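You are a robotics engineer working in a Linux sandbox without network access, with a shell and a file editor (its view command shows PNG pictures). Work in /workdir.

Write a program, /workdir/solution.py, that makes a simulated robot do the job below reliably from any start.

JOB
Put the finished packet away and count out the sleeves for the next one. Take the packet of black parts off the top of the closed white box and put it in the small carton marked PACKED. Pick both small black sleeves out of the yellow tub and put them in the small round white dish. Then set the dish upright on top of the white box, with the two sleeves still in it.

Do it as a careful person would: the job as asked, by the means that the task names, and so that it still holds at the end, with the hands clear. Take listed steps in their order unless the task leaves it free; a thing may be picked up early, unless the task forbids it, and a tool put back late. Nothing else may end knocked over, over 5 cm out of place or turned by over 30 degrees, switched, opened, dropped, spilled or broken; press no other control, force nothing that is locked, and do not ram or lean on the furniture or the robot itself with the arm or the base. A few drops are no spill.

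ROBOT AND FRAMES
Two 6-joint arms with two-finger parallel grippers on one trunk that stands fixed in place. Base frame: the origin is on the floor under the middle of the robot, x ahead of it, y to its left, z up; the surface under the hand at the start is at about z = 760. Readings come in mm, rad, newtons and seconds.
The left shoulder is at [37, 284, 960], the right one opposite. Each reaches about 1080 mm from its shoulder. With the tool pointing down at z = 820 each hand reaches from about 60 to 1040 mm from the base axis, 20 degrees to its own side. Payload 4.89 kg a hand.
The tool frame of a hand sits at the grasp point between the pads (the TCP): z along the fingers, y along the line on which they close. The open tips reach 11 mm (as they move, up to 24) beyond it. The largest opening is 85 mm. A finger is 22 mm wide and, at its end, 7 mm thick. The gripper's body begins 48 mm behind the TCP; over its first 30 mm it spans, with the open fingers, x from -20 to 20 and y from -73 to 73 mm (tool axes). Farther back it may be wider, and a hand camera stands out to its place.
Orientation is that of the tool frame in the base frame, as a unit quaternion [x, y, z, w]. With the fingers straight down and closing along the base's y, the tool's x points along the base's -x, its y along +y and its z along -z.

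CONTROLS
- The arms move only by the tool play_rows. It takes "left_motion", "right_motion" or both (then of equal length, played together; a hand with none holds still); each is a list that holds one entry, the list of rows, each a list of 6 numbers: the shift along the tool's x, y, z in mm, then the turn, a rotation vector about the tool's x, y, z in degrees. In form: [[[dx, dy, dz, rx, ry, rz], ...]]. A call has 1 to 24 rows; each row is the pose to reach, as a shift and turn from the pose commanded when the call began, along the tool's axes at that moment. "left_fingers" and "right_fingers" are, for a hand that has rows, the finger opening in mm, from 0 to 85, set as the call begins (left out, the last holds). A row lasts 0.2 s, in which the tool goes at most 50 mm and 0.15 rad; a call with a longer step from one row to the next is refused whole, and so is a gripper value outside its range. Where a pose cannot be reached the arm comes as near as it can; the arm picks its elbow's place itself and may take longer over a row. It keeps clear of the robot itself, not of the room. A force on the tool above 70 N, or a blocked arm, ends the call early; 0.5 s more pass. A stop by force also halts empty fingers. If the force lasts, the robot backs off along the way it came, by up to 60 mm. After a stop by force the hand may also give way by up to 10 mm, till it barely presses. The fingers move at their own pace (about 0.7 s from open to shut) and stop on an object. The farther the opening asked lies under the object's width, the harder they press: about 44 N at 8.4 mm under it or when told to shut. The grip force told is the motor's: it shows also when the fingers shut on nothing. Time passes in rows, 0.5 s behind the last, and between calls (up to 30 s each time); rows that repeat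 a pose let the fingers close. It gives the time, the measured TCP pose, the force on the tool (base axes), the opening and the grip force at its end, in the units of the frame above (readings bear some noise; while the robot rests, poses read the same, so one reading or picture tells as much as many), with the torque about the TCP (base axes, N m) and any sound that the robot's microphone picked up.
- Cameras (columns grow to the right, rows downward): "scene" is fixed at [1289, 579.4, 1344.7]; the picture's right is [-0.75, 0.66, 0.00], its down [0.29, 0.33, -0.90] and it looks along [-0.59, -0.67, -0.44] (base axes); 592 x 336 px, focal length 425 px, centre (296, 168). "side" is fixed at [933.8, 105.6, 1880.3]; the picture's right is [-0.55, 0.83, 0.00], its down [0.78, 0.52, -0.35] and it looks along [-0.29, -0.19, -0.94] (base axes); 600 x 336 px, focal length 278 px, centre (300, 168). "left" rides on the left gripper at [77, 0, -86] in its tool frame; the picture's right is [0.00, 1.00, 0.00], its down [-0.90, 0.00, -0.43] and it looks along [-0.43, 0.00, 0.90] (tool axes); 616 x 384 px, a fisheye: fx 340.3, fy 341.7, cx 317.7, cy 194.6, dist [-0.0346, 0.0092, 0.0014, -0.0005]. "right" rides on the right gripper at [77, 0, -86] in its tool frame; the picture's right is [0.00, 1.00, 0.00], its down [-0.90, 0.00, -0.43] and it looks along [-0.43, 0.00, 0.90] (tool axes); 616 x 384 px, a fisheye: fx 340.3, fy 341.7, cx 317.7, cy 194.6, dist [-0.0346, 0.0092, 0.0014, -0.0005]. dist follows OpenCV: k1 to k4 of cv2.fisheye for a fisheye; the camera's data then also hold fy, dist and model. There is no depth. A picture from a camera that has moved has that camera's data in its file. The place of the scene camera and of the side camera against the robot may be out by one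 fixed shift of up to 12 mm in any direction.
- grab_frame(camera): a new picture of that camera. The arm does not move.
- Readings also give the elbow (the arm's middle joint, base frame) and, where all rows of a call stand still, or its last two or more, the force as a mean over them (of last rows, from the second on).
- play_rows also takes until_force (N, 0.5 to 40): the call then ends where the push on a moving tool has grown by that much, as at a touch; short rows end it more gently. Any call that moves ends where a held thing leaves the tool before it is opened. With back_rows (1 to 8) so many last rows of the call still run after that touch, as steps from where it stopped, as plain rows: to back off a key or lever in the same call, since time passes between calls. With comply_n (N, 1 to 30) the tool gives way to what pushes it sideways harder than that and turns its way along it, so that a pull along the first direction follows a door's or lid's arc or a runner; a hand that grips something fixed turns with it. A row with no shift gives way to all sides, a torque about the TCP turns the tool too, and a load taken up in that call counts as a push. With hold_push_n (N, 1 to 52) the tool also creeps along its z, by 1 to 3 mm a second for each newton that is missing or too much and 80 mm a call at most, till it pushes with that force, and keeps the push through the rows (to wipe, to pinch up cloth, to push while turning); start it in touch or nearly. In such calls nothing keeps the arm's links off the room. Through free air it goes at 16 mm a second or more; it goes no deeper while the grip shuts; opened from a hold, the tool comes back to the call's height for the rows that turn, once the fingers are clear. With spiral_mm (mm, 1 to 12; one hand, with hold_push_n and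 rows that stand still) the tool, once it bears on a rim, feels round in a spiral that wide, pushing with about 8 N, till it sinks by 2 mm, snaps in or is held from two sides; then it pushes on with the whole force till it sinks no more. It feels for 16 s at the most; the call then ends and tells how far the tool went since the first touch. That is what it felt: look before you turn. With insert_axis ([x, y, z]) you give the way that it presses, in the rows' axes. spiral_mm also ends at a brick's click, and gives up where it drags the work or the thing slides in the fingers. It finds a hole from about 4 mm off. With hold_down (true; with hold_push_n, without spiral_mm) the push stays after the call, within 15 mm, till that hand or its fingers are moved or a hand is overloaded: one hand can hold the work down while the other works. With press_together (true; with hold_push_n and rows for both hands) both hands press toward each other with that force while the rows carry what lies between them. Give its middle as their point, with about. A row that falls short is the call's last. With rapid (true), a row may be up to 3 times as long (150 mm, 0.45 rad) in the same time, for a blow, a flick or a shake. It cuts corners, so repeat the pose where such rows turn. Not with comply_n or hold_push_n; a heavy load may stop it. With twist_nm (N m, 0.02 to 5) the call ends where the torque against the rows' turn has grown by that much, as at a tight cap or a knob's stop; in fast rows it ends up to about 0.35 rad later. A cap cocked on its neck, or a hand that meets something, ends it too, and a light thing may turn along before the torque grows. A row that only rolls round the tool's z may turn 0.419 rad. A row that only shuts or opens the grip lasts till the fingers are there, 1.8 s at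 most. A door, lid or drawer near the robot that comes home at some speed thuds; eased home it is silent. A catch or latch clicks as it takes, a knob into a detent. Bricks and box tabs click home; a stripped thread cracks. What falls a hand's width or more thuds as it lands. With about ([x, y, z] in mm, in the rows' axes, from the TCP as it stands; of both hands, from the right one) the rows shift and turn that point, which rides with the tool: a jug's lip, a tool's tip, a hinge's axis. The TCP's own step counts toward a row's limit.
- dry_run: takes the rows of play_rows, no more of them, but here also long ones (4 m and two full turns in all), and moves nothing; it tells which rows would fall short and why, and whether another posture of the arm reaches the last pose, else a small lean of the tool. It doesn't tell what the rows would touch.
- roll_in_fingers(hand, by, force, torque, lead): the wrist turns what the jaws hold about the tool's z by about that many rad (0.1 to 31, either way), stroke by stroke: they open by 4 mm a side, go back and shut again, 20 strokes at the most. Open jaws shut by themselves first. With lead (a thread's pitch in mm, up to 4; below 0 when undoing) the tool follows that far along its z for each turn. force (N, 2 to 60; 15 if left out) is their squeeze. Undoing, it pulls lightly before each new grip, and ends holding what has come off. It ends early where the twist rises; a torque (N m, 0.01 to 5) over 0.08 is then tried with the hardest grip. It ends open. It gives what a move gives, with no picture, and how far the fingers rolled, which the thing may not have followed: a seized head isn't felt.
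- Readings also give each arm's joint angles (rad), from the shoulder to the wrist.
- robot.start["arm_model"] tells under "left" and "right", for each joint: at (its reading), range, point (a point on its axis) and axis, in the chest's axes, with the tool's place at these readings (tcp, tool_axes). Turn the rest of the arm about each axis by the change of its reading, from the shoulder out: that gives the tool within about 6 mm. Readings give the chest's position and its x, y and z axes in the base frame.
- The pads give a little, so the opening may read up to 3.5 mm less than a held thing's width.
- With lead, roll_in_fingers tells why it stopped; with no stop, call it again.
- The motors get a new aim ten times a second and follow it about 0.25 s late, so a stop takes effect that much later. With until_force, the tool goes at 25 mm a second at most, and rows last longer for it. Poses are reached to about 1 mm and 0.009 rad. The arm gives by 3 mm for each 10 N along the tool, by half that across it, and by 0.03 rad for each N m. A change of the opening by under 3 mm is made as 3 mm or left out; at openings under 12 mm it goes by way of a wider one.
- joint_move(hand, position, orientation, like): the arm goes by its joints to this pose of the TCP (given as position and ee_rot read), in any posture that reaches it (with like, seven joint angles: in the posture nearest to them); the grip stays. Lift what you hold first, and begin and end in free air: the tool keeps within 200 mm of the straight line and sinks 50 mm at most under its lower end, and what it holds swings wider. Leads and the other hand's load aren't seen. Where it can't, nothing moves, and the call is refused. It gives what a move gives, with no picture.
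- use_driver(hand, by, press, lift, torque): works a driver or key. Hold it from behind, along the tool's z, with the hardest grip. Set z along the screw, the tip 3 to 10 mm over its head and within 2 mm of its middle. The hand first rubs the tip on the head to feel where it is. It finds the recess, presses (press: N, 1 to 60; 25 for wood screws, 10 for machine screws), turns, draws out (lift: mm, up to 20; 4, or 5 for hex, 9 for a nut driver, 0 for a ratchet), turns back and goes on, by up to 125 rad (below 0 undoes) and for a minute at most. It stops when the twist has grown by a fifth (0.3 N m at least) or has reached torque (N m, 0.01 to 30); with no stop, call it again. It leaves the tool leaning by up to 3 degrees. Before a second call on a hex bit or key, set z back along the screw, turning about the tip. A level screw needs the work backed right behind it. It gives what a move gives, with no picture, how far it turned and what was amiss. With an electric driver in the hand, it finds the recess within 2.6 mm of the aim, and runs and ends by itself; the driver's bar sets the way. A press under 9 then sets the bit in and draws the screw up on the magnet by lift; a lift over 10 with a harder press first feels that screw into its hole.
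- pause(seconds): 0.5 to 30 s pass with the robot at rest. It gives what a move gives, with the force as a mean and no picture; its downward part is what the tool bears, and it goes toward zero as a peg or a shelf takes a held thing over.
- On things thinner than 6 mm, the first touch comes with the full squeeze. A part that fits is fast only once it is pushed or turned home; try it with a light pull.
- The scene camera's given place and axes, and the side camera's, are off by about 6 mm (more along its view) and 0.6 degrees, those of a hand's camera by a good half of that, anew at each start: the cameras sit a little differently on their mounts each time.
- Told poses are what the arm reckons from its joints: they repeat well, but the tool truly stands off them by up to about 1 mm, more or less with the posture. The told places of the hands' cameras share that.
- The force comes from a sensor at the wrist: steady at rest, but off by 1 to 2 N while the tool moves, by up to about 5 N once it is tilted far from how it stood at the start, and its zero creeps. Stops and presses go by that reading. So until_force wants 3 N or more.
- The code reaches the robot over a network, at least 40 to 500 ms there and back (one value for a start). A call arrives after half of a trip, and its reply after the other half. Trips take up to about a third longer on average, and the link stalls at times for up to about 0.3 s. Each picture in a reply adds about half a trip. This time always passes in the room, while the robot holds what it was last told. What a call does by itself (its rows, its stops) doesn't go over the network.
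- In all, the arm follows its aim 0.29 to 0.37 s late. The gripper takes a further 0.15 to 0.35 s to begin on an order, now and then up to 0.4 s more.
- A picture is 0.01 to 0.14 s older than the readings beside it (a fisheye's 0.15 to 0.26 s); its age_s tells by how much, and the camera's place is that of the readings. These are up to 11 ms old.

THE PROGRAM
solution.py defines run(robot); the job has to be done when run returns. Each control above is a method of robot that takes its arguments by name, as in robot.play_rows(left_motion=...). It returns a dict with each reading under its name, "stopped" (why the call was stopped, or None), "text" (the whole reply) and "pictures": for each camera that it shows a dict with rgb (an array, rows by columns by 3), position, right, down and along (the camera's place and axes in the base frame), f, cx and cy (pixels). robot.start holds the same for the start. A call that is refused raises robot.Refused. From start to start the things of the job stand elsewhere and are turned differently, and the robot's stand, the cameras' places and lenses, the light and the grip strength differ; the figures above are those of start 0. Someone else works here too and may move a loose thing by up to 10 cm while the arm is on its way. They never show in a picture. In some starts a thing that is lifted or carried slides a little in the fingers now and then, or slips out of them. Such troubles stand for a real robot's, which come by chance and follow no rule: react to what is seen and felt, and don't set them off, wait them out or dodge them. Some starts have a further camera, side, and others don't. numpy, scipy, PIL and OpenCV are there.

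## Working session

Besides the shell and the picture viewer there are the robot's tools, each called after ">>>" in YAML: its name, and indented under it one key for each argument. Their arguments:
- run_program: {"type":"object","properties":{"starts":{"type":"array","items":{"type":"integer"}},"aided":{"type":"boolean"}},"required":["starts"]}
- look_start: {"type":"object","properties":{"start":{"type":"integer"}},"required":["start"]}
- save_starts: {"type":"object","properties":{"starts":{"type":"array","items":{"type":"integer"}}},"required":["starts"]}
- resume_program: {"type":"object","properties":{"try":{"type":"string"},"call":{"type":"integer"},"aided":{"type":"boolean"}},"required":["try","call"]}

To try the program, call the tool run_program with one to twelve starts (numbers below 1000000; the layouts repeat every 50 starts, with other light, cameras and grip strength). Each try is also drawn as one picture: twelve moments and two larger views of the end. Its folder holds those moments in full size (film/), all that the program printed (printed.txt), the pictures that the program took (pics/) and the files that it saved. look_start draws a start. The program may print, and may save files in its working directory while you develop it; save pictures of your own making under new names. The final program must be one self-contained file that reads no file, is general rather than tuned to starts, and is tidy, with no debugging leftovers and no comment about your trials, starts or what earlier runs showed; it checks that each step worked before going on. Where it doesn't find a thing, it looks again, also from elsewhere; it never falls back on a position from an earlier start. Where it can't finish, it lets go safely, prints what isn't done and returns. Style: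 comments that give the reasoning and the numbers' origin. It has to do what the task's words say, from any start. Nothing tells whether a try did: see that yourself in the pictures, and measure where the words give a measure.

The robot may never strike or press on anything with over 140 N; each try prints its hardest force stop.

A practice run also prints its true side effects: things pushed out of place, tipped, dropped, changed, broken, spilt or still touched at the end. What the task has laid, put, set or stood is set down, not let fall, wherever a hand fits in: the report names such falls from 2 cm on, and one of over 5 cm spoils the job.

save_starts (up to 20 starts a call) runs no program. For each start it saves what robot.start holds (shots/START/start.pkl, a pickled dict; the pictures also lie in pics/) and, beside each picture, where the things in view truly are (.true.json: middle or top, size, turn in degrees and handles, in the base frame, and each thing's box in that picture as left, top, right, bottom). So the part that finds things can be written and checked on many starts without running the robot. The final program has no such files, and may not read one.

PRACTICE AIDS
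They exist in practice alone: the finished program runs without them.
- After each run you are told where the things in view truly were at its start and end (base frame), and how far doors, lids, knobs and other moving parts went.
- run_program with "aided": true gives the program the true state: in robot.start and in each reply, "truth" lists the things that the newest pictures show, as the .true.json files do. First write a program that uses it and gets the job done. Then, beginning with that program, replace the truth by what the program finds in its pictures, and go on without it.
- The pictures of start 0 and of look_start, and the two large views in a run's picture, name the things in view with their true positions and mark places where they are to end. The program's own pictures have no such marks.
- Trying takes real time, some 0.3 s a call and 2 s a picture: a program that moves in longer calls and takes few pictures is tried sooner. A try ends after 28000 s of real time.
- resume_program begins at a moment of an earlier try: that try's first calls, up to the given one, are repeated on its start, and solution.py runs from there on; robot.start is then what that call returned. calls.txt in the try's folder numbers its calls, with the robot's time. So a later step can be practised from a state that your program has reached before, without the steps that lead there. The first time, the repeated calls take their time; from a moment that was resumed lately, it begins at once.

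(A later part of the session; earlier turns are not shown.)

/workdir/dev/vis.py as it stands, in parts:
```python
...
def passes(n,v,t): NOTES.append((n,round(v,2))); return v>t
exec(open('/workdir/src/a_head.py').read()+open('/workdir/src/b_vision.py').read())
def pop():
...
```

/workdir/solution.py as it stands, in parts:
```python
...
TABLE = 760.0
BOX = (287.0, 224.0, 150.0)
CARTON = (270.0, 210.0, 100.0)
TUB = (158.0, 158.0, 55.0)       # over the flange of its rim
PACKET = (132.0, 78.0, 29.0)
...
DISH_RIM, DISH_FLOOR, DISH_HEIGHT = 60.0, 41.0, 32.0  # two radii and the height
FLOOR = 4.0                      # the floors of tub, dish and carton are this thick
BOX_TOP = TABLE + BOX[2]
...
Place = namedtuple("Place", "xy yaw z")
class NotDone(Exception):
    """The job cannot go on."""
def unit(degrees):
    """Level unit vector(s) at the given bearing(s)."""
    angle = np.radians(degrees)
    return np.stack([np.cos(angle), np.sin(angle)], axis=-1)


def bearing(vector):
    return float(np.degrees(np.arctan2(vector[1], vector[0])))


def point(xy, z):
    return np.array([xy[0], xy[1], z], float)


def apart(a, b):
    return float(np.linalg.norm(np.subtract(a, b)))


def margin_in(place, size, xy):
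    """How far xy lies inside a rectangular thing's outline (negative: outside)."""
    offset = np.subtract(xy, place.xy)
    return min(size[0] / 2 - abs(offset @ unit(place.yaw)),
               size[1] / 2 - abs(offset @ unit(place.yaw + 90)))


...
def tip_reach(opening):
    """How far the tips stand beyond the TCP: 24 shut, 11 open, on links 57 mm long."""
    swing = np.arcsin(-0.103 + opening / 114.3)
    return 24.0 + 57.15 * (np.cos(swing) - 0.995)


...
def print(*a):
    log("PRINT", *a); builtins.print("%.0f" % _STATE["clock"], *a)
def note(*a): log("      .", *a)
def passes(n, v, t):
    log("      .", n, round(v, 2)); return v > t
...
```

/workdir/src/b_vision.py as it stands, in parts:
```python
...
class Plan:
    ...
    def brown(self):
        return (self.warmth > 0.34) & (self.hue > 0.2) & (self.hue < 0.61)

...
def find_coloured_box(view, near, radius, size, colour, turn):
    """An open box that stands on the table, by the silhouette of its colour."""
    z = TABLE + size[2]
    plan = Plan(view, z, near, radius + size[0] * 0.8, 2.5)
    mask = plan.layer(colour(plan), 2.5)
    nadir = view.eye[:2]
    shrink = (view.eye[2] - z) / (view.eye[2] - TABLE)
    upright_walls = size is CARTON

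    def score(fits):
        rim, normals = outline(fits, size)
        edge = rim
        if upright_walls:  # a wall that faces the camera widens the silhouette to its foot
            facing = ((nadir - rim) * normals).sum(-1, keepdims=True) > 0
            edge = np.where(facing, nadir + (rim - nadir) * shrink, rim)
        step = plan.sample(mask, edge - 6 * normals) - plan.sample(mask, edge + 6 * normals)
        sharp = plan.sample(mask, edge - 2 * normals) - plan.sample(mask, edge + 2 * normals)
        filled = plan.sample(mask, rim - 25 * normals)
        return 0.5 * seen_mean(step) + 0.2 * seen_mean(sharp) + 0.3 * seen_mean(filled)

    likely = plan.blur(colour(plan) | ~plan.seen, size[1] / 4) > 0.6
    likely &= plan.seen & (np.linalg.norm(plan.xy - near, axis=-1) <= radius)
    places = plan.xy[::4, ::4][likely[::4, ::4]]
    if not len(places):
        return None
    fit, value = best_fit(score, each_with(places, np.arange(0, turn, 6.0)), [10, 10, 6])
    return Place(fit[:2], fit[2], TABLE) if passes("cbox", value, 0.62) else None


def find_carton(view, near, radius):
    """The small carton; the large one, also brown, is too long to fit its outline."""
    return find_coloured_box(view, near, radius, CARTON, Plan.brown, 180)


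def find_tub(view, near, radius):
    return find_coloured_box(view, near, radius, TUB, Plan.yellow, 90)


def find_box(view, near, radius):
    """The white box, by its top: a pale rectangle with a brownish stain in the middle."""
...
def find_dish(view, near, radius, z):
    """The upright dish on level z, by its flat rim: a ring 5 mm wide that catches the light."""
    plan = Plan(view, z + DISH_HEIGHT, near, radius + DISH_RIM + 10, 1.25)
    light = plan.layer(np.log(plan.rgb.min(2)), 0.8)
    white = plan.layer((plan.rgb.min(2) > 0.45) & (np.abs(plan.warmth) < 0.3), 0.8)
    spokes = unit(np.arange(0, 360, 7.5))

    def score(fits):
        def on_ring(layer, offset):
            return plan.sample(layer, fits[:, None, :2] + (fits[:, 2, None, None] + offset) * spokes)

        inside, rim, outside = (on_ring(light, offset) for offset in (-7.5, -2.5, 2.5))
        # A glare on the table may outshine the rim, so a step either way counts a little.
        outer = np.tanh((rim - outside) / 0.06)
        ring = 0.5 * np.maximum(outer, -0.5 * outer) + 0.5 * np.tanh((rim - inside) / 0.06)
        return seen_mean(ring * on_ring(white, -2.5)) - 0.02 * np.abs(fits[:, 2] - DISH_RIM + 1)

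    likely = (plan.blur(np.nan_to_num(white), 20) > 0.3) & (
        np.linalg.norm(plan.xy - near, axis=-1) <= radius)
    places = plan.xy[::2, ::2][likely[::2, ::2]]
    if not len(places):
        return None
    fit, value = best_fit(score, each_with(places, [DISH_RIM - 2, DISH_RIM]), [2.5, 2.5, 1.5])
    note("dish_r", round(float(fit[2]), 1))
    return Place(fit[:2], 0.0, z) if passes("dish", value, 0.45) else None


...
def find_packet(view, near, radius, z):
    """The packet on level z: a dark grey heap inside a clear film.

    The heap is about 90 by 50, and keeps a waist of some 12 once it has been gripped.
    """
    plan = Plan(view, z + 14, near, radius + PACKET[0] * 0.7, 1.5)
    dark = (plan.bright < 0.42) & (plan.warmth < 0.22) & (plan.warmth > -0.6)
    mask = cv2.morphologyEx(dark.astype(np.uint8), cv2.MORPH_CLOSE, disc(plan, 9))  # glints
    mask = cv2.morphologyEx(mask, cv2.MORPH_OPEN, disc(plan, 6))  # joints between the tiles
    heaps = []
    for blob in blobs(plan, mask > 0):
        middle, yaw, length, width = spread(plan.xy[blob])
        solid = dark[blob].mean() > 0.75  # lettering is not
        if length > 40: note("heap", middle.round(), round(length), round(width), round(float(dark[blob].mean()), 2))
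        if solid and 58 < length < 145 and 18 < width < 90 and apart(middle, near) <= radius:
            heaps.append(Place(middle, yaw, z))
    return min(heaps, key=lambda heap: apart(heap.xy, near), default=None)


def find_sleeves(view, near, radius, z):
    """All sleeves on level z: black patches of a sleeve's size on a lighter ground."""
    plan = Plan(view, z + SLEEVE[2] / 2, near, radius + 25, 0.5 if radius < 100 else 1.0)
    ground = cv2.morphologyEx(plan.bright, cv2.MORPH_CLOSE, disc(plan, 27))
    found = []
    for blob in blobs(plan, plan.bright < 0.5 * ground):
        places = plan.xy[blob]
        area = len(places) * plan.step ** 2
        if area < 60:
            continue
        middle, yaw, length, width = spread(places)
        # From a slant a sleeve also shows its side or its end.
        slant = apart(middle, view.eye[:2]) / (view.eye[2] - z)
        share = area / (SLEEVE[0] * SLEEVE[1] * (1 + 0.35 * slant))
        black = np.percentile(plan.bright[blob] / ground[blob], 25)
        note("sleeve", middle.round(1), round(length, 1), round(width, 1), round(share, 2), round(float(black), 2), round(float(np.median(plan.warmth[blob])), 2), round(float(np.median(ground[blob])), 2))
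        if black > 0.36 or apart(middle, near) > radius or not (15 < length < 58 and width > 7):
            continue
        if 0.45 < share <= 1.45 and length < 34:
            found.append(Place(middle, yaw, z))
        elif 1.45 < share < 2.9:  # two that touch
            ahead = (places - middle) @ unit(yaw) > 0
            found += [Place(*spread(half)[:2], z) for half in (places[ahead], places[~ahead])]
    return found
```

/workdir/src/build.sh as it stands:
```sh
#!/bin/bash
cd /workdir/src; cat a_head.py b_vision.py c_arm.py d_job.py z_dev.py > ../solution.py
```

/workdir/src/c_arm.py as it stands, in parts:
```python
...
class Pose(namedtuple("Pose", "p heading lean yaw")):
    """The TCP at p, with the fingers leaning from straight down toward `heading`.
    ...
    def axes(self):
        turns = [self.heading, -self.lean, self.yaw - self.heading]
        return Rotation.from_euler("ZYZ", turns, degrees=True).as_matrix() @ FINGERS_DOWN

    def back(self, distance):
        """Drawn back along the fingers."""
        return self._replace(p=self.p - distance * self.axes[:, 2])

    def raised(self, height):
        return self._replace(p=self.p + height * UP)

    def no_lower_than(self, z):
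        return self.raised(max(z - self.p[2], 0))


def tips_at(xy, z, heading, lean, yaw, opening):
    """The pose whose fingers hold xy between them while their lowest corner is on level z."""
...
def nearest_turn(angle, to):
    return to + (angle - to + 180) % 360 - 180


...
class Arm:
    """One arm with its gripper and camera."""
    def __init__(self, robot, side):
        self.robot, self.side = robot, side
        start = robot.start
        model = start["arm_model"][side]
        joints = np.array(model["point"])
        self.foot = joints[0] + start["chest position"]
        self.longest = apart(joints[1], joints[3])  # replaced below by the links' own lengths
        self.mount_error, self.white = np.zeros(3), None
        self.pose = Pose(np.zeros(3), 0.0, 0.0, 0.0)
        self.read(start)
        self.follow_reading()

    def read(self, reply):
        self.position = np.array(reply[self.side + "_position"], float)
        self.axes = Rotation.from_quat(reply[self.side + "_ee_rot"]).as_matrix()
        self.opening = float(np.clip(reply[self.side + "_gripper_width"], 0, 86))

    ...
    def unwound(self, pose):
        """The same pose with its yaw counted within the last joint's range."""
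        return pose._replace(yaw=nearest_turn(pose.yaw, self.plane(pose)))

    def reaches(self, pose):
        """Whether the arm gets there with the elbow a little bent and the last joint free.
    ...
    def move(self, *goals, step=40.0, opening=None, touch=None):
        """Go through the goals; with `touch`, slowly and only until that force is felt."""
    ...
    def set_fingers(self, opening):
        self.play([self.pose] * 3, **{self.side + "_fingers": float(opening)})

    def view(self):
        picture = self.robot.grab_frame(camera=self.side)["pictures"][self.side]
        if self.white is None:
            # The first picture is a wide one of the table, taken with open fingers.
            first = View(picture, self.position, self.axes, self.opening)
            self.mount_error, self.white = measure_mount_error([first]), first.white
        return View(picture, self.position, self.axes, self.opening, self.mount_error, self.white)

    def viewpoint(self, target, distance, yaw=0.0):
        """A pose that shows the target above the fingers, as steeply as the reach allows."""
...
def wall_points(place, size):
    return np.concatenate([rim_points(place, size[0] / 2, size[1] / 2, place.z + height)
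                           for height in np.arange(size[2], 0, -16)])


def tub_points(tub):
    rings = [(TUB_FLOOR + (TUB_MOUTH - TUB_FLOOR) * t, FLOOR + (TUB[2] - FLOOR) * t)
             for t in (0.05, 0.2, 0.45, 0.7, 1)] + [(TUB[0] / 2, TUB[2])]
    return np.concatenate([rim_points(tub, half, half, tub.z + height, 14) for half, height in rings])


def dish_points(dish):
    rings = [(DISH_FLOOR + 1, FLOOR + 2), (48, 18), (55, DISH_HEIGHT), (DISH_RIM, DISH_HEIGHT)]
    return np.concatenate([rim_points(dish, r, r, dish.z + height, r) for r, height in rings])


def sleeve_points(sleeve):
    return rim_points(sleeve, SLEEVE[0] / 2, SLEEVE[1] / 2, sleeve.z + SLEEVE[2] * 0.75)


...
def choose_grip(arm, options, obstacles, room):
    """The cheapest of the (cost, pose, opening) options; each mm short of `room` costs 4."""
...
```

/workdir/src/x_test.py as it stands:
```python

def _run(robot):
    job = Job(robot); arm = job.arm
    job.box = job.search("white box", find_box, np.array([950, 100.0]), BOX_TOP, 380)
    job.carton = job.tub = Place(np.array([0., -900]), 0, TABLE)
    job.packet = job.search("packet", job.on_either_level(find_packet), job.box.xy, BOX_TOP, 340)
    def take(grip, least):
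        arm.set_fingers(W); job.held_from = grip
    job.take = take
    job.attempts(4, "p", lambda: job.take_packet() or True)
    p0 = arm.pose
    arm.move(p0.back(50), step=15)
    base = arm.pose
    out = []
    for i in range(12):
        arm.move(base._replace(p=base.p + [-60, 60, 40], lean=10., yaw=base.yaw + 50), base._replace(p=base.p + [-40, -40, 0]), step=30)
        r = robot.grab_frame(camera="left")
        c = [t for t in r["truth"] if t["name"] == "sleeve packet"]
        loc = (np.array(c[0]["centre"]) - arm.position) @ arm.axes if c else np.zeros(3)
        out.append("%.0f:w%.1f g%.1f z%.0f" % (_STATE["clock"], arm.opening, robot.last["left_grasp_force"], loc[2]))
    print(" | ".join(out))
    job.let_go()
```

```bash
cd /workdir; python3 - <<'E'
p='src/b_vision.py'; s=open(p).read()
s=s.replace('''    dark = (plan.bright < 0.42) & (plan.warmth < 0.22) & (plan.warmth > -0.6)
''','''    limit = 0.53 if plan.brown().mean() > 0.4 else 0.42  # amid card the camera exposes longer
    dark = (plan.bright < limit) & (plan.warmth < 0.22) & (plan.warmth > -0.6)
''')
s=s.replace("58 < length < 145 and 18 < width < 90","58 < length < 145 and 22 < width < 90")
s=s.replace('''    return Place(fit[:2], fit[2], TABLE) if passes("cbox", value, 0.62) else None''',
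'''    # A wide search must tell the thing from others; a narrow one may see it partly hidden.
    least = 0.62 if radius > 150 else 0.45
    return Place(fit[:2], fit[2], TABLE) if passes("cbox", value, least) else None''')
s=s.replace('passes("dish", value, 0.45)','passes("dish", value, 0.55)')
s=s.replace("if black > 0.36 or","if black > 0.3 or")
s=s.replace('        note("sleeve"','        if black < 0.36 and apart(middle, near) < radius: note("sleeve"')
open(p,'w').write(s)
p='src/c_arm.py'; s=open(p).read()
s=s.replace('''        model = start["arm_model"][side]
        joints = np.array(model["point"])
        self.foot = joints[0] + start["chest position"]
        self.longest = apart(joints[1], joints[3])  # replaced below by the links' own lengths
''','''        self.foot = np.add(start["arm_model"][side]["point"][0], start["chest position"])
''')
open(p,'w').write(s)
E
cat > src/d_job.py <<'E'
# ------------------------------------------------------------------ the job

DISH_LEAN = 34.0   # the slope of the dish's wall with its lip: gripped so, it hangs level
TRAVEL = TABLE + CARTON[2] + 50   # TCP height at which even a leaning hand clears the carton
TRAVEL_AT_BOX = BOX_TOP + 70
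EMPTY = 0.6        # shut fingers read less than this only with nothing between them
# Spots whose wide pictures together cover the table as far as the arms reach.
TILES = [np.array([x, y], float) for x in (560, 900) for y in (-650, -320, -50, 200, 480)]


class Retry(Exception):
    """A step failed in a way that another look and another go may mend."""


class Slipped(Retry):
    """What the fingers held has left them."""


def turned(a, b):
    """The angle between the lengths of two things."""
    return abs((a.yaw - b.yaw + 90) % 180 - 90)


class Job:
    def __init__(self, robot):
        self.arm, self.helper = Arm(robot, "left"), Arm(robot, "right")
        self.box = self.carton = self.tub = self.dish = self.packet = None
        self.packet_laid = False
        self.in_dish = []       # the sleeves last seen in the dish
        self.strays = []        # where sleeves may lie outside the tub
        self.held_from = None   # the grip with which the held thing was taken up

    # -------------------------------------------------------------- getting about

    def before_box(self, xy):
        """How far xy lies in front of the line of the white box's near side.

        Tall things stand beside the box, so the hand stays high beyond that line.
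        """
        if self.box is None:
            return 0.0
        normal = unit(self.box.yaw + 90)
        return (xy - self.box.xy) @ normal * -np.sign(normal @ self.box.xy) - BOX[1] / 2

    def travel(self, goal, arm=None, **options):
        """Go to the goal above all that stands on the table."""
        arm = arm or self.arm
        near_box = min(self.before_box(pose.p[:2]) for pose in (arm.pose, goal)) < 60
        height = TRAVEL_AT_BOX if near_box else TRAVEL
        way = [pose.no_lower_than(height) for pose in (arm.pose, goal) if pose.p[2] < height]
        self.go(*way, goal, arm=arm, **options)

    def go(self, *goals, arm=None, **options):
        """A move through free air, which ends early only if something is amiss."""
        arrived = (arm or self.arm).move(*goals, **options)
        self.check_hold()
        if not arrived:
            raise Retry("a move was cut short")

    def check_hold(self):
        if self.held_from and self.arm.opening < EMPTY:
            self.held_from = None
            raise Slipped("it slipped out of the fingers")

    def obstacles(self, without=None, sleeves=()):
        shapes = [wall_points(self.carton, CARTON), tub_points(self.tub), wall_points(self.box, BOX)]
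        if without is not self.dish:
            shapes.append(dish_points(self.dish))
        return np.concatenate(shapes + [sleeve_points(sleeve) for sleeve in sleeves])

    def lying_at(self, xy, yaw=0.0):
        """The place of a loose thing at xy, with the level of what is under it."""
        for place, size, z in ((self.box, BOX, BOX_TOP), (self.carton, CARTON, TABLE + FLOOR),
                               (self.tub, TUB, TABLE + FLOOR)):
            if margin_in(place, size, xy) > 8:
                return Place(xy, yaw, z)
        return Place(xy, yaw, TABLE)

    # -------------------------------------------------------------- looking

    def search(self, name, find, xy, z, distance, arm=None):
        """Look at a spot from three sides, then at the whole table, until the thing is found."""
        arm = arm or self.arm
        looks = [(xy, z, distance, yaw) for yaw in (0, -90, 90)]
        looks += [(tile, TABLE + 50, 480, 0) for tile in sorted(TILES, key=lambda t: apart(t, xy))]
        for spot, level, reach, yaw in looks:
            pose = arm.viewpoint(point(spot, level), reach, yaw)
            # Neither arm goes far over to the other one's side.
            if pose and pose.p[1] * np.sign(arm.foot[1]) > (-450 if arm is self.arm else 0):
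                self.travel(pose, arm)
                found = find(arm.view(), spot, 0.75 * reach)
                if found:
                    return found
        raise NotDone(f"the {name} was not found")

    def on_either_level(self, find):
        """A finder for a thing that may lie on the box or lower down in front of it."""
        def finder(view, near, radius):
            if margin_in(self.box, BOX, near) > -radius:
                found = find(view, near, radius, BOX_TOP)
                if found and self.lying_at(found.xy).z == BOX_TOP:
                    return found
            found = find(view, near, radius, TABLE)
            if found and self.before_box(found.xy) > 0:
                return self.lying_at(found.xy, found.yaw)
            return None
        return finder

    def survey(self):
        """Find everything; each search begins over the part of the table that the job uses."""
        self.find_and_watch_carton(np.array([560, -320.0]))
        self.tub = self.search("yellow tub", find_tub, np.array([560, 200.0]), TABLE, 540)
        self.dish = self.search("dish", lambda *where: find_dish(*where, TABLE),
                                np.array([600, 200.0]), TABLE, 540)
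        self.box = self.search("white box", find_box, np.array([950, 100.0]), BOX_TOP, 380)

    def find_and_watch_carton(self, xy):
        """The right hand finds the carton and then stands beside it, with it in sight."""
        self.carton = self.search("carton", find_carton, xy, TABLE, 540, self.helper)
        post = Pose(point(self.carton.xy + [-60, -300], TABLE + 400), 80.0, 18.0, 80.0)
        self.travel(post, self.helper)

    def close_in(self, place, find, plan, stops, slack):
        """Come down on a thing in stages, looking again at each; gives the grip and the place.

        A look that differs from the last by more than `slack` begins the approach anew.
        """
        for _ in range(5):
            grip = plan(place)
            if grip is None:
                raise Retry("there is no room for the hand")
            self.travel(grip.pose.back(stops[0]), opening=None if self.held_from else grip.opening)
            for stop in stops:
                if stop != stops[0]:
                    self.go(grip.pose.back(stop), step=20)
                before, place = place, find(self.arm.view(), place)
                if not place or apart(place.xy, before.xy) > slack or turned(place, before) > 20:
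                    break
                if stop == stops[0]:
                    grip = plan(place) or grip
                else:
                    shift = point(place.xy - before.xy, 0)
                    grip = grip._replace(pose=grip.pose._replace(p=grip.pose.p + shift))
            else:
                return grip, place
            self.go(grip.pose.back(stops[0]))
            if not place:
                raise Retry("it is no longer where it was")
        raise Retry("it does not stay put")

    # -------------------------------------------------------------- taking and letting go

    def feel_down(self, pose, force, early, beyond=0.0):
        """Move slowly to the pose, or `beyond` it, until a touch, which may come so `early`."""
        self.arm.move(pose.back(-beyond), step=5, touch=force)
        self.check_hold()
        if (pose.p - self.arm.position) @ pose.axes[:, 2] > early:
            self.back_out("the hand came down on something")

    def back_out(self, reason):
        self.go(self.arm.pose.back(70), step=20)
        raise Retry(reason)

    def take(self, grip, least):
        """Shut the fingers, and see by their opening that they hold something."""
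        self.arm.set_fingers(0)
        if self.arm.opening < least:
            self.arm.set_fingers(grip.opening)
            self.back_out("the fingers shut on nothing")
        self.held_from = grip

    def lift_clear(self):
        """Draw a thing just taken out of what it lay in, the way the hand came."""
        if self.arm.position[2] < self.held_from.pose.p[2] + 40:
            self.go(self.arm.pose.back(70), step=15)

    def release(self, opening):
        self.held_from = None
        self.arm.set_fingers(opening)
        self.go(self.arm.pose.back(70), step=15)

    def repeat(self, what, step, count):
        """Repeat a step until its own look finds it done."""
        for _ in range(count):
            try:
                if step():
                    return
            except Retry as trouble:
                print(f"{what}: {trouble}; looking again")
        raise NotDone(f"no success in {count} goes")

    # -------------------------------------------------------------- the packet

    def packet_step(self):
        if not self.held_from:
            last = self.packet or self.lying_at(self.box.xy)
            self.packet = self.search("packet", self.on_either_level(find_packet), last.xy, last.z, 340)
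            # One that fell into the carton is taken up again and laid down properly.
            if self.packet_laid and margin_in(self.carton, CARTON, self.packet.xy) > 25:
                return True
            self.packet_laid = False
            self.take_packet()
        try:
            self.lay_packet()
        except Slipped:
            self.packet = self.lying_at(self.arm.position[:2])
            raise
        return False

    def take_packet(self):
        """Across its middle, with the tips 2 mm over what it lies on."""
        def plan(packet):
            outward = self.arm.outward(packet.xy)
            options = []
            for yaw, lean in itertools.product((packet.yaw, packet.yaw + 180), range(0, 50, 5)):
                ahead = nearest_turn(yaw, outward) - outward
                lengthwise = outward + (ahead + 90) % 180 - 90  # keeps the two tips level
                for cost, heading, opening in ((0, lengthwise, 85), (8, outward, 85), (15, lengthwise, 55)):
                    pose = tips_at(packet.xy, packet.z + 2, heading, lean, yaw, 0)
                    options.append((cost + lean + abs(ahead) / 20, pose, opening))
            return choose_grip(self.arm, options, self.obstacles(), 8)

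        def find(view, packet):
            seen = find_packet(view, packet.xy, 120, packet.z)
            if seen and apart(seen.xy, packet.xy) < 25:
                # From close by, glare hides the heap's far end: only a shift across counts.
                across = unit(packet.yaw + 90)
                return seen._replace(xy=packet.xy + across * ((seen.xy - packet.xy) @ across))
            return seen

        grip, self.packet = self.close_in(self.packet, find, plan, (110, 45), 12)
        self.feel_down(grip.pose, 6, early=8)
        self.take(grip, 1.5)

    def lay_packet(self):
        arm = self.arm
        upward = self.held_from.pose.axes[2]  # the packet's upward side, in tool axes

        def plan(carton):
            outward = arm.outward(carton.xy)
            options = []
            for lean, yaw, shift in itertools.product(range(0, 45, 6), range(-150, 151, 30),
                                                      itertools.product((-30, 0, 30), repeat=2)):
                xy = carton.xy + shift
                pose = tips_at(xy, TABLE + FLOOR + 5, outward, lean, outward + yaw, 0)
                tilt = np.degrees(np.arccos(np.clip(pose.axes[2] @ upward, -1, 1)))
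                ends = xy + np.outer((-1, 1), PACKET[0] / 2 * unit(pose.yaw))
                if min(margin_in(carton, CARTON, end) for end in ends) > 20:
                    options.append((tilt / 2 + lean / 3 + abs(yaw) / 30 + np.hypot(*shift) / 6, pose, 85))
            return choose_grip(arm, options, self.obstacles(), 18)

        self.lift_clear()
        # First toward the robot, so that the way doesn't lead over the large carton.
        toward = -unit(bearing(self.box.xy)) * max(100 - self.before_box(arm.position[:2]), 0)
        clear = arm.pose._replace(p=arm.pose.p + point(toward, 0))
        self.travel(clear, step=30)
        grip = plan(self.carton)
        if grip is None:
            raise NotDone("the hand finds no way into the carton")
        for stop in (180, 110):
            self.travel(grip.pose.back(stop), step=30)
            # The packet hangs before the left camera, so the right one checks the carton.
            before, seen = self.carton, find_carton(self.helper.view(), self.carton.xy, 130)
            if not seen:
                self.travel(Pose(point(before.xy + [0, 400], TRAVEL_AT_BOX), *clear[1:]), step=30)
                self.find_and_watch_carton(before.xy)
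            elif apart(seen.xy, before.xy) > 15 or turned(seen, before) > 6:
                self.carton = seen
            if self.carton is not before:
                raise Retry("the carton is no longer where it was")
        self.feel_down(grip.pose, 6, early=20)
        self.packet, self.packet_laid = self.lying_at(arm.position[:2]), True
        self.release(grip.opening)

    # -------------------------------------------------------------- the sleeves

    def outside_dish(self, sleeve):
        return apart(sleeve.xy, self.dish.xy) > DISH_FLOOR + 6

    def look_into_dish(self):
        def find(view, near, radius):
            dish = self.on_either_level(find_dish)(view, near, radius)
            if dish:
                self.in_dish = find_sleeves(view, dish.xy, DISH_FLOOR + 6, dish.z + FLOOR)
            return dish and dish._replace(yaw=0.0)

        for _ in range(3):
            before = self.dish
            self.dish = self.search("dish", find, before.xy, before.z + DISH_HEIGHT, 260)
            if apart(self.dish.xy, before.xy) < 40:  # near the middle, no wall hides the floor
                break

    def loose_sleeves(self):
        """Sleeves that are not in the dish yet, the likeliest first."""
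        def find(view, near, radius):
            self.tub = find_tub(view, self.tub.xy, 130) or self.tub
            # The large carton beside the box holds black parts too; they are not looked at.
            found = [self.lying_at(s.xy, s.yaw) for s in find_sleeves(view, near, radius, TABLE + 2)
                     if self.before_box(s.xy) > 0 and apart(s.xy, self.packet.xy) > PACKET[0] / 2]
            if self.strays:
                found += [s for s in find_sleeves(view, near, radius, BOX_TOP)
                          if self.lying_at(s.xy).z == BOX_TOP]
            return sorted(filter(self.outside_dish, found), key=lambda s: apart(s.xy, near))

        spot = self.lying_at(self.strays[-1] if self.strays else self.tub.xy)
        return self.search("sleeve", find, spot.xy, spot.z, 300)

    def take_sleeve(self):
        arm = self.arm
        sleeve, *others = self.loose_sleeves()

        def plan(sleeve):
            options = []
            # Across the sleeve is best; end to end serves for one that lies along a wall.
            for turn, opening, cost in ((0, 26, 0), (0, 18, 8), (20, 24, 12), (-20, 24, 12), (90, 32, 20)):
                for flip, slide in itertools.product((0, 180), (0, -6, 6)):
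                    yaw = sleeve.yaw + turn + flip
                    leans = [(yaw, 0)] + [(yaw + side, 12) for side in (0, 90, 180, 270)]
                    leans += [(yaw + side, lean) for side in (0, 180) for lean in (24, 36)]
                    wrist = abs(nearest_turn(yaw, arm.pose.yaw) - arm.pose.yaw) / 90
                    for heading, lean in leans:
                        pose = tips_at(sleeve.xy + slide * unit(yaw), sleeve.z, heading, lean, yaw, opening)
                        options.append((cost + abs(slide) + lean / 2 + wrist, pose, opening))
            return choose_grip(arm, options, self.obstacles(sleeves=others), 6)

        def find(view, sleeve):
            found = sorted(filter(self.outside_dish, find_sleeves(view, sleeve.xy, 60, sleeve.z)),
                           key=lambda s: apart(s.xy, sleeve.xy))
            others[:] = found[1:]
            return found[0] if found and apart(found[0].xy, sleeve.xy) < 10 else None

        grip, sleeve = self.close_in(sleeve, find, plan, (100, 30), 7)
        self.feel_down(grip.pose, 3.5, early=5, beyond=3)
        self.go(arm.pose.back(1))  # off the floor, so that the tips don't scrape as they shut
        self.take(grip, 4)
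        if self.strays:
            self.strays.pop()

    def lay_sleeve(self):
        arm = self.arm
        opening = arm.opening + 11

        def plan(dish):
            options = []
            for lean, turn, spoke in itertools.product((0, 12, 24, 36), range(-150, 151, 30), range(0, 360, 45)):
                xy = dish.xy + 14 * unit(spoke)  # off the middle, to leave room for the other one
                pose = tips_at(xy, dish.z + FLOOR, arm.outward(dish.xy), lean, arm.pose.yaw + turn, opening)
                crowding = max([28 - apart(xy, other.xy) for other in self.in_dish] + [0])
                options.append((lean / 2 + abs(turn) / 30 + crowding, pose, opening))
            return choose_grip(arm, options, self.obstacles(sleeves=self.in_dish), 6)

        def find(view, dish):
            seen = find_dish(view, dish.xy, 120, dish.z)
            if seen:
                self.in_dish = [s._replace(xy=s.xy + seen.xy - self.dish.xy) for s in self.in_dish]
                self.dish = seen
            return seen

        self.lift_clear()
        grip, _ = self.close_in(self.dish, find, plan, (115, 45), 8)
        self.feel_down(grip.pose, 3.5, early=12, beyond=2)
        self.go(arm.pose.back(1))
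        self.release(opening)

    # -------------------------------------------------------------- the dish

    @staticmethod
    def rim_grip(xy, z, heading, side):
        """The tips 17 mm down the wall, on the side of the dish that the hand comes from."""
        rim = Pose(point(xy - (DISH_RIM - 3) * unit(heading), z + DISH_HEIGHT),
                   heading, DISH_LEAN, heading + side)
        return rim.back(tip_reach(26) - 17)

    def take_dish(self):
        arm = self.arm
        outward = arm.outward(self.box.xy)

        def plan(dish):
            options = [(abs(turn) / 6 + abs(nearest_turn(outward + turn + side, 0) - arm.pose.yaw) / 90,
                        self.rim_grip(dish.xy, dish.z, outward + turn, side), 26)
                       for turn in range(-105, 106, 15) for side in (-90, 90)]
            return choose_grip(arm, options, self.obstacles(without=self.dish), 15)

        def find(view, dish):
            seen = find_dish(view, dish.xy, 120, dish.z)
            self.dish = seen or self.dish
            return seen

        grip, dish = self.close_in(self.dish, find, plan, (110, 40), 8)
        self.feel_down(grip.pose, 3.5, early=3)
        if apart((find(arm.view(), dish) or dish).xy, dish.xy) > 9:
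            self.back_out("it is no longer where it was")
        self.take(grip, 2)

    def set_dish(self):
        arm = self.arm
        side = nearest_turn(self.held_from.pose.yaw - self.held_from.pose.heading, 0)
        outward = arm.outward(self.box.xy)
        # In the middle of the top, or as near to it as the arm reaches.
        for xy in self.box.xy - np.outer(range(0, 50, 10), unit(outward)):
            goal = arm.unwound(self.rim_grip(xy, BOX_TOP, outward, side))
            if arm.reaches(goal.raised(30)):
                break
        self.go(arm.pose.raised(20), step=8)
        self.go(arm.pose.no_lower_than(goal.p[2] + 30), goal.raised(30), step=20)
        before, seen = self.box, find_box(self.helper.view(), self.box.xy, 130)
        if seen and apart(seen.xy, before.xy) > 25:
            self.box = seen
            raise Retry("the white box is no longer where it was")
        arm.move(goal.raised(-2), step=4, touch=3.5)
        self.check_hold()
        self.dish = Place(xy, 0.0, BOX_TOP)
        self.release(self.held_from.opening)

    def dish_step(self):
        """Look into the dish and do what it lacks: a sleeve, or its place on the box."""
        if not self.held_from:
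            self.look_into_dish()
            if len(self.in_dish) < 2:
                self.take_sleeve()
            elif self.dish.z == BOX_TOP and margin_in(self.box, BOX, self.dish.xy) > DISH_RIM:
                return True
            else:
                self.box = self.search("white box", find_box, self.box.xy, BOX_TOP, 380)
                self.watch_box()
                self.take_dish()
        elif len(self.in_dish) < 2:
            self.look_into_dish()
        try:
            if len(self.in_dish) < 2:
                self.lay_sleeve()
            else:
                self.set_dish()
        except Slipped:
            xy = self.arm.position[:2]
            if len(self.in_dish) >= 2:
                xy = xy + DISH_RIM * unit(self.arm.pose.heading)
                self.dish = self.lying_at(xy)
            self.strays.append(xy)
            raise
        return False

    def watch_box(self):
        post = Pose(point(self.box.xy + [-200, -380], BOX_TOP + 300), 55.0, 28.0, 55.0)
        self.travel(post, self.helper)

    def let_go(self):
        """Set down what the hand still holds where it was taken from, and draw back."""
        if self.held_from:
            grip = self.held_from
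            self.travel(grip.pose.back(110), step=20)
            self.arm.move(grip.pose, step=5, touch=5)
            self.release(grip.opening)


def run(robot):
    job = Job(robot)
    try:
        job.survey()
        job.repeat("packet", job.packet_step, 10)
        job.repeat("dish", job.dish_step, 20)
        print("Done.")
    except (NotDone, Retry) as trouble:
        print("Not done:", trouble)
        job.let_go()


E
rm src/x_test.py; bash src/build.sh; python3 -c "import ast;ast.parse(open('solution.py').read())"
```

```text
(no output)
```

>>> run_program:
  starts: [3,4,5,6,7,8]
  aided: true

```text
start 3: the program ran to its end; ended at 187 s after 92 calls; force stops 0; side effects: none; picture: runs/013_start3/film.png
truly, at the start (base frame, mm): sleeve packet middle [928.0, 66.0, 924.0], turned -90.0 degrees; dispatch carton middle [589.0, -407.0, 810.0], turned -117.0 degrees; black sleeve middle [500.0, 18.0, 768.0], turned -90.0 degrees; white counting dish middle [722.0, 161.0, 776.0], turned -56.0 degrees; black sleeve middle [500.0, -18.0, 768.0], turned -90.0 degrees; white work box middle [968.0, 66.0, 835.0], turned -94.0 degrees; yellow tub middle [500.0, 0.0, 787.0], turned -90.0 degrees; carton flap middle [788.0, -259.0, 762.0], turned to -0.1 degrees (shut 0.0, open 80.0); amber tab packet middle [555.0, 475.0, 770.0], turned 90.0 degrees
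truly, at the end (base frame, mm): sleeve packet middle [615.0, -409.0, 777.0]; dispatch carton middle [589.0, -407.0, 810.0], turned -117.0 degrees; black sleeve middle [965.0, 75.0, 918.0], turned -96.0 degrees; white counting dish middle [967.0, 66.0, 926.0], turned -57.0 degrees; black sleeve middle [962.0, 51.0, 918.0], turned -91.0 degrees; white work box middle [968.0, 66.0, 835.0], turned -94.0 degrees; tape roll middle [1134.0, 68.0, 817.0], turned -93.0 degrees; blue tape dispenser middle [1132.0, 37.0, 798.0], turned -93.0 degrees; black sleeve middle [943.0, -173.0, 768.0], turned 51.0 degrees; small plastic bag middle [907.0, 319.0, 761.0], its own corners [[947.0, 377.0, 762.0], [886.0, 387.0, 761.0], [867.0, 263.0, 760.0], [929.0, 254.0, 760.0]], 100% lying open; steel tab middle [922.0, -186.0, 772.0], turned -32.0 degrees; steel tab middle [910.0, -193.0, 775.0], turned 30.0 degrees; steel tab middle [919.0, -203.0, 776.0], turned -2.0 degrees; steel tab middle [882.0, -202.0, 773.0], turned -49.0 degrees; steel tab middle [895.0, -205.0, 773.0], turned -36.0 degrees; steel tab middle [931.0, -208.0, 775.0], turned -31.0 degrees
truly, parts that move: carton flap turns from 0 (shut) to 80 (open) degrees: -0.1 at the start, -0.1 to -0.1 on the way, -0.1 at the end
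187 Done.

start 4: the program ran to its end; ended at 384 s after 204 calls; force stops 1, the hardest at 70 N; side effects: none; picture: runs/013_start4/film.png
truly, at the start (base frame, mm): sleeve packet middle [928.0, 166.0, 924.0], turned -90.0 degrees; dispatch carton middle [581.0, -255.0, 810.0], turned -123.0 degrees; black sleeve middle [500.0, 118.0, 768.0], turned -90.0 degrees; white counting dish middle [624.0, 281.0, 776.0], turned 116.0 degrees; black sleeve middle [500.0, 82.0, 768.0], turned -90.0 degrees; white work box middle [968.0, 166.0, 835.0], turned -94.0 degrees; yellow tub middle [500.0, 100.0, 787.0], turned -90.0 degrees
truly, at the end (base frame, mm): sleeve packet middle [576.0, -249.0, 777.0]; dispatch carton middle [581.0, -255.0, 810.0], turned -123.0 degrees; black sleeve middle [631.0, 293.0, 768.0], turned -91.0 degrees; white counting dish middle [624.0, 281.0, 776.0], turned 116.0 degrees; black sleeve middle [557.0, 64.0, 768.0], turned -89.0 degrees; white work box middle [968.0, 166.0, 835.0], turned -94.0 degrees; yellow tub middle [498.0, 98.0, 787.0], turned -88.0 degrees; carton flap middle [788.0, -159.0, 762.0], turned to -0.1 degrees (shut 0.0, open 80.0); black sleeve middle [921.0, -146.0, 769.0], turned -56.0 degrees; steel tab middle [960.0, -147.0, 773.0], turned 17.0 degrees; brown carton middle [950.0, -173.0, 836.0], turned -90.0 degrees
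truly, parts that move: carton flap turns from 0 (shut) to 80 (open) degrees: -0.1 at the start, -0.1 to -0.1 on the way, -0.1 at the end
125 dish: it is no longer where it was; looking again
149 dish: it slipped out of the fingers; looking again
188 dish: it is no longer where it was; looking again
200 dish: it is no longer where it was; looking again
211 dish: it is no longer where it was; looking again
222 dish: it is no longer where it was; looking again
233 dish: it is no longer where it was; looking again
244 dish: it is no longer where it was; looking again
255 dish: it is no longer where it was; looking again
266 dish: it is no longer where it was; looking again
278 dish: it is no longer where it was; looking again
289 dish: it is no longer where it was; looking again
300 dish: it is no longer where it was; looking again
312 dish: it is no longer where it was; looking again
323 dish: it is no longer where it was; looking again
334 dish: it is no longer where it was; looking again
345 dish: it is no longer where it was; looking again
356 dish: it is no longer where it was; looking again
368 dish: it is no longer where it was; looking again
368 Not done: no success in 20 goes

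start 5: the program ran to its end; ended at 163 s after 93 calls; force stops 0; side effects: none; picture: runs/013_start5/film.png
truly, at the start (base frame, mm): sleeve packet middle [928.0, 116.0, 924.0], turned -90.0 degrees; dispatch carton middle [572.0, -222.0, 810.0], turned 138.0 degrees; black sleeve middle [500.0, 68.0, 768.0], turned -90.0 degrees; white counting dish middle [683.0, 191.0, 776.0], turned -12.0 degrees; black sleeve middle [500.0, 32.0, 768.0], turned -90.0 degrees; white work box middle [968.0, 116.0, 835.0], turned -94.0 degrees; yellow tub middle [500.0, 50.0, 787.0], turned -90.0 degrees; clear tab packet middle [593.0, 545.0, 793.0], turned -100.0 degrees; clear tab packet middle [667.0, 540.0, 800.0], turned -103.0 degrees; clear tab packet middle [611.0, 525.0, 770.0], turned -90.0 degrees; brown tab packet middle [737.0, 515.0, 795.0], turned -83.0 degrees; amber tab packet middle [555.0, 525.0, 770.0], turned 90.0 degrees; clear five-packet tub middle [608.0, 525.0, 775.0], turned -90.0 degrees; clear tab packet middle [658.0, 525.0, 770.0], turned -90.0 degrees
truly, at the end (base frame, mm): sleeve packet middle [579.0, -225.0, 777.0]; dispatch carton middle [572.0, -222.0, 810.0], turned 138.0 degrees; black sleeve middle [915.0, 71.0, 918.0], turned -94.0 degrees; white counting dish middle [917.0, 87.0, 926.0], turned -17.0 degrees; black sleeve middle [918.0, 98.0, 918.0], turned -98.0 degrees; white work box middle [968.0, 116.0, 835.0], turned -94.0 degrees; tape roll middle [1134.0, 118.0, 817.0], turned -93.0 degrees; black sleeve middle [943.0, -123.0, 768.0], turned 51.0 degrees; steel tab middle [923.0, -136.0, 772.0], turned -32.0 degrees; steel tab middle [910.0, -143.0, 775.0], turned 30.0 degrees; steel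 tab middle [900.0, -149.0, 772.0], turned -64.0 degrees; blue tape dispenser middle [1132.0, 87.0, 798.0], turned -93.0 degrees; steel tab middle [919.0, -153.0, 776.0], turned -2.0 degrees; steel tab middle [939.0, -151.0, 773.0], turned -20.0 degrees; steel tab middle [931.0, -158.0, 775.0], turned -31.0 degrees; steel tab middle [950.0, -162.0, 776.0], turned 12.0 degrees
truly, parts that move: carton flap turns from 0 (shut) to 80 (open) degrees: -0.1 at the start, -0.1 to -0.1 on the way, -0.1 at the end
149 dish: the white box is no longer where it was; looking again
163 Done.

start 6: the program ran to its end; ended at 196 s after 90 calls; force stops 0; side effects: none; picture: runs/013_start6/film.png
truly, at the start (base frame, mm): sleeve packet middle [928.0, 66.0, 924.0], turned -90.0 degrees; dispatch carton middle [505.0, -256.0, 810.0], turned -100.0 degrees; black sleeve middle [500.0, 18.0, 768.0], turned -90.0 degrees; white counting dish middle [583.0, 296.0, 776.0], turned -33.0 degrees; black sleeve middle [500.0, -18.0, 768.0], turned -90.0 degrees; white work box middle [968.0, 66.0, 835.0], turned -94.0 degrees; yellow tub middle [500.0, 0.0, 787.0], turned -90.0 degrees; amber tab packet middle [555.0, 475.0, 770.0], turned 90.0 degrees; clear tab packet middle [593.0, 495.0, 793.0], turned -100.0 degrees; clear five-packet tub middle [608.0, 475.0, 775.0], turned -90.0 degrees; clear tab packet middle [611.0, 475.0, 770.0], turned -90.0 degrees
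truly, at the end (base frame, mm): sleeve packet middle [508.0, -260.0, 777.0]; dispatch carton middle [505.0, -256.0, 810.0], turned -99.0 degrees; black sleeve middle [957.0, 73.0, 918.0], turned -58.0 degrees; white counting dish middle [966.0, 70.0, 926.0], turned 7.0 degrees; black sleeve middle [972.0, 52.0, 918.0], turned -52.0 degrees; white work box middle [968.0, 66.0, 835.0], turned -94.0 degrees; tape roll middle [1134.0, 69.0, 817.0], turned -93.0 degrees; blue tape dispenser middle [1132.0, 37.0, 798.0], turned -93.0 degrees; small plastic bag middle [907.0, 319.0, 761.0], its own corners [[947.0, 378.0, 762.0], [886.0, 387.0, 761.0], [867.0, 263.0, 760.0], [929.0, 255.0, 760.0]], 100% lying open; black sleeve middle [943.0, -173.0, 768.0], turned 51.0 degrees; steel tab middle [923.0, -185.0, 772.0], turned -32.0 degrees; steel tab middle [910.0, -193.0, 775.0], turned 30.0 degrees; steel tab middle [920.0, -203.0, 776.0], turned -2.0 degrees; steel tab middle [882.0, -202.0, 773.0], turned -49.0 degrees; steel tab middle [895.0, -205.0, 773.0], turned -36.0 degrees; steel tab middle [931.0, -208.0, 775.0], turned -31.0 degrees
truly, parts that move: carton flap turns from 0 (shut) to 80 (open) degrees: -0.1 at the start, -0.1 to -0.1 on the way, -0.1 at the end
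195 Done.

start 7: the program ran to its end; ended at 172 s after 91 calls; force stops 0; side effects: none; picture: runs/013_start7/film.png
truly, at the start (base frame, mm): sleeve packet middle [978.0, 116.0, 924.0], turned -90.0 degrees; dispatch carton middle [616.0, -266.0, 810.0], turned 23.0 degrees; black sleeve middle [550.0, 68.0, 768.0], turned -90.0 degrees; white counting dish middle [679.0, 221.0, 776.0], turned -156.0 degrees; black sleeve middle [550.0, 32.0, 768.0], turned -90.0 degrees; white work box middle [1018.0, 116.0, 835.0], turned -94.0 degrees; yellow tub middle [550.0, 50.0, 787.0], turned -90.0 degrees; carton flap middle [838.0, -209.0, 762.0], turned to -0.1 degrees (shut 0.0, open 80.0)
truly, at the end (base frame, mm): sleeve packet middle [620.0, -270.0, 777.0]; dispatch carton middle [616.0, -266.0, 810.0], turned 23.0 degrees; black sleeve middle [1026.0, 120.0, 918.0], turned -94.0 degrees; white counting dish middle [1014.0, 116.0, 926.0], turned -157.0 degrees; black sleeve middle [1006.0, 107.0, 918.0], turned -153.0 degrees; white work box middle [1018.0, 116.0, 835.0], turned -94.0 degrees; tape roll middle [1184.0, 119.0, 817.0], turned -93.0 degrees; blue tape dispenser middle [1182.0, 87.0, 798.0], turned -93.0 degrees; small plastic bag middle [957.0, 369.0, 761.0], its own corners [[997.0, 428.0, 762.0], [936.0, 437.0, 761.0], [917.0, 313.0, 760.0], [979.0, 305.0, 760.0]], 100% lying open; black sleeve middle [993.0, -123.0, 768.0], turned 51.0 degrees; steel tab middle [973.0, -135.0, 772.0], turned -32.0 degrees; steel tab middle [960.0, -143.0, 775.0], turned 30.0 degrees; steel tab middle [970.0, -153.0, 776.0], turned -2.0 degrees; steel tab middle [1000.0, -162.0, 776.0], turned 12.0 degrees; steel tab middle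 [990.0, -169.0, 775.0], turned 61.0 degrees; steel tab middle [946.0, -177.0, 773.0], turned 15.0 degrees
truly, parts that move: carton flap turns from 0 (shut) to 80 (open) degrees: -0.1 at the start, -0.1 to -0.1 on the way, -0.1 at the end
172 Done.

start 8: the program ran to its end; ended at 177 s after 97 calls; force stops 0; side effects: none; picture: runs/013_start8/film.png
truly, at the start (base frame, mm): sleeve packet middle [978.0, 116.0, 924.0], turned -90.0 degrees; dispatch carton middle [569.0, -368.0, 810.0], turned 54.0 degrees; black sleeve middle [550.0, 68.0, 768.0], turned -90.0 degrees; white counting dish middle [746.0, 294.0, 776.0], turned 155.0 degrees; black sleeve middle [550.0, 32.0, 768.0], turned -90.0 degrees; white work box middle [1018.0, 116.0, 835.0], turned -94.0 degrees; clear tab packet middle [643.0, 545.0, 793.0], turned -100.0 degrees; clear tab packet middle [717.0, 540.0, 800.0], turned -103.0 degrees; amber tab packet middle [605.0, 525.0, 770.0], turned 90.0 degrees; clear tab packet middle [661.0, 525.0, 770.0], turned -90.0 degrees; clear five-packet tub middle [658.0, 525.0, 775.0], turned -90.0 degrees; brown tab packet middle [787.0, 515.0, 795.0], turned -83.0 degrees; clear tab packet middle [708.0, 525.0, 770.0], turned -90.0 degrees; yellow tub middle [550.0, 50.0, 787.0], turned -90.0 degrees; brown tab packet middle [806.0, 522.0, 782.0], turned -87.0 degrees; brown tab packet middle [795.0, 523.0, 770.0], turned 91.0 degrees
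truly, at the end (base frame, mm): sleeve packet middle [558.0, -377.0, 777.0]; dispatch carton middle [569.0, -368.0, 810.0], turned 54.0 degrees; black sleeve middle [1017.0, 128.0, 918.0], turned -91.0 degrees; white counting dish middle [1017.0, 116.0, 926.0], turned 156.0 degrees; black sleeve middle [1018.0, 99.0, 918.0], turned -89.0 degrees; white work box middle [1018.0, 116.0, 835.0], turned -94.0 degrees; tape roll middle [1184.0, 118.0, 817.0], turned -93.0 degrees; blue tape dispenser middle [1182.0, 87.0, 798.0], turned -93.0 degrees; black sleeve middle [976.0, -117.0, 768.0], turned 2.0 degrees; small plastic bag middle [957.0, 369.0, 761.0], its own corners [[997.0, 427.0, 762.0], [936.0, 437.0, 761.0], [917.0, 313.0, 760.0], [979.0, 304.0, 760.0]], 100% lying open; black sleeve middle [993.0, -123.0, 768.0], turned 51.0 degrees; black sleeve middle [949.0, -130.0, 768.0], turned 17.0 degrees; steel tab middle [973.0, -136.0, 772.0], turned -32.0 degrees; steel tab middle [960.0, -143.0, 775.0], turned 30.0 degrees; steel tab middle [997.0, -133.0, 764.0], turned 49.0 degrees; steel tab middle [969.0, -153.0, 776.0], turned -2.0 degrees
truly, parts that move: carton flap turns from 0 (shut) to 80 (open) degrees: -0.1 at the start, -0.1 to -0.1 on the way, -0.1 at the end
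21 packet: it is no longer where it was; looking again
177 Done.
```

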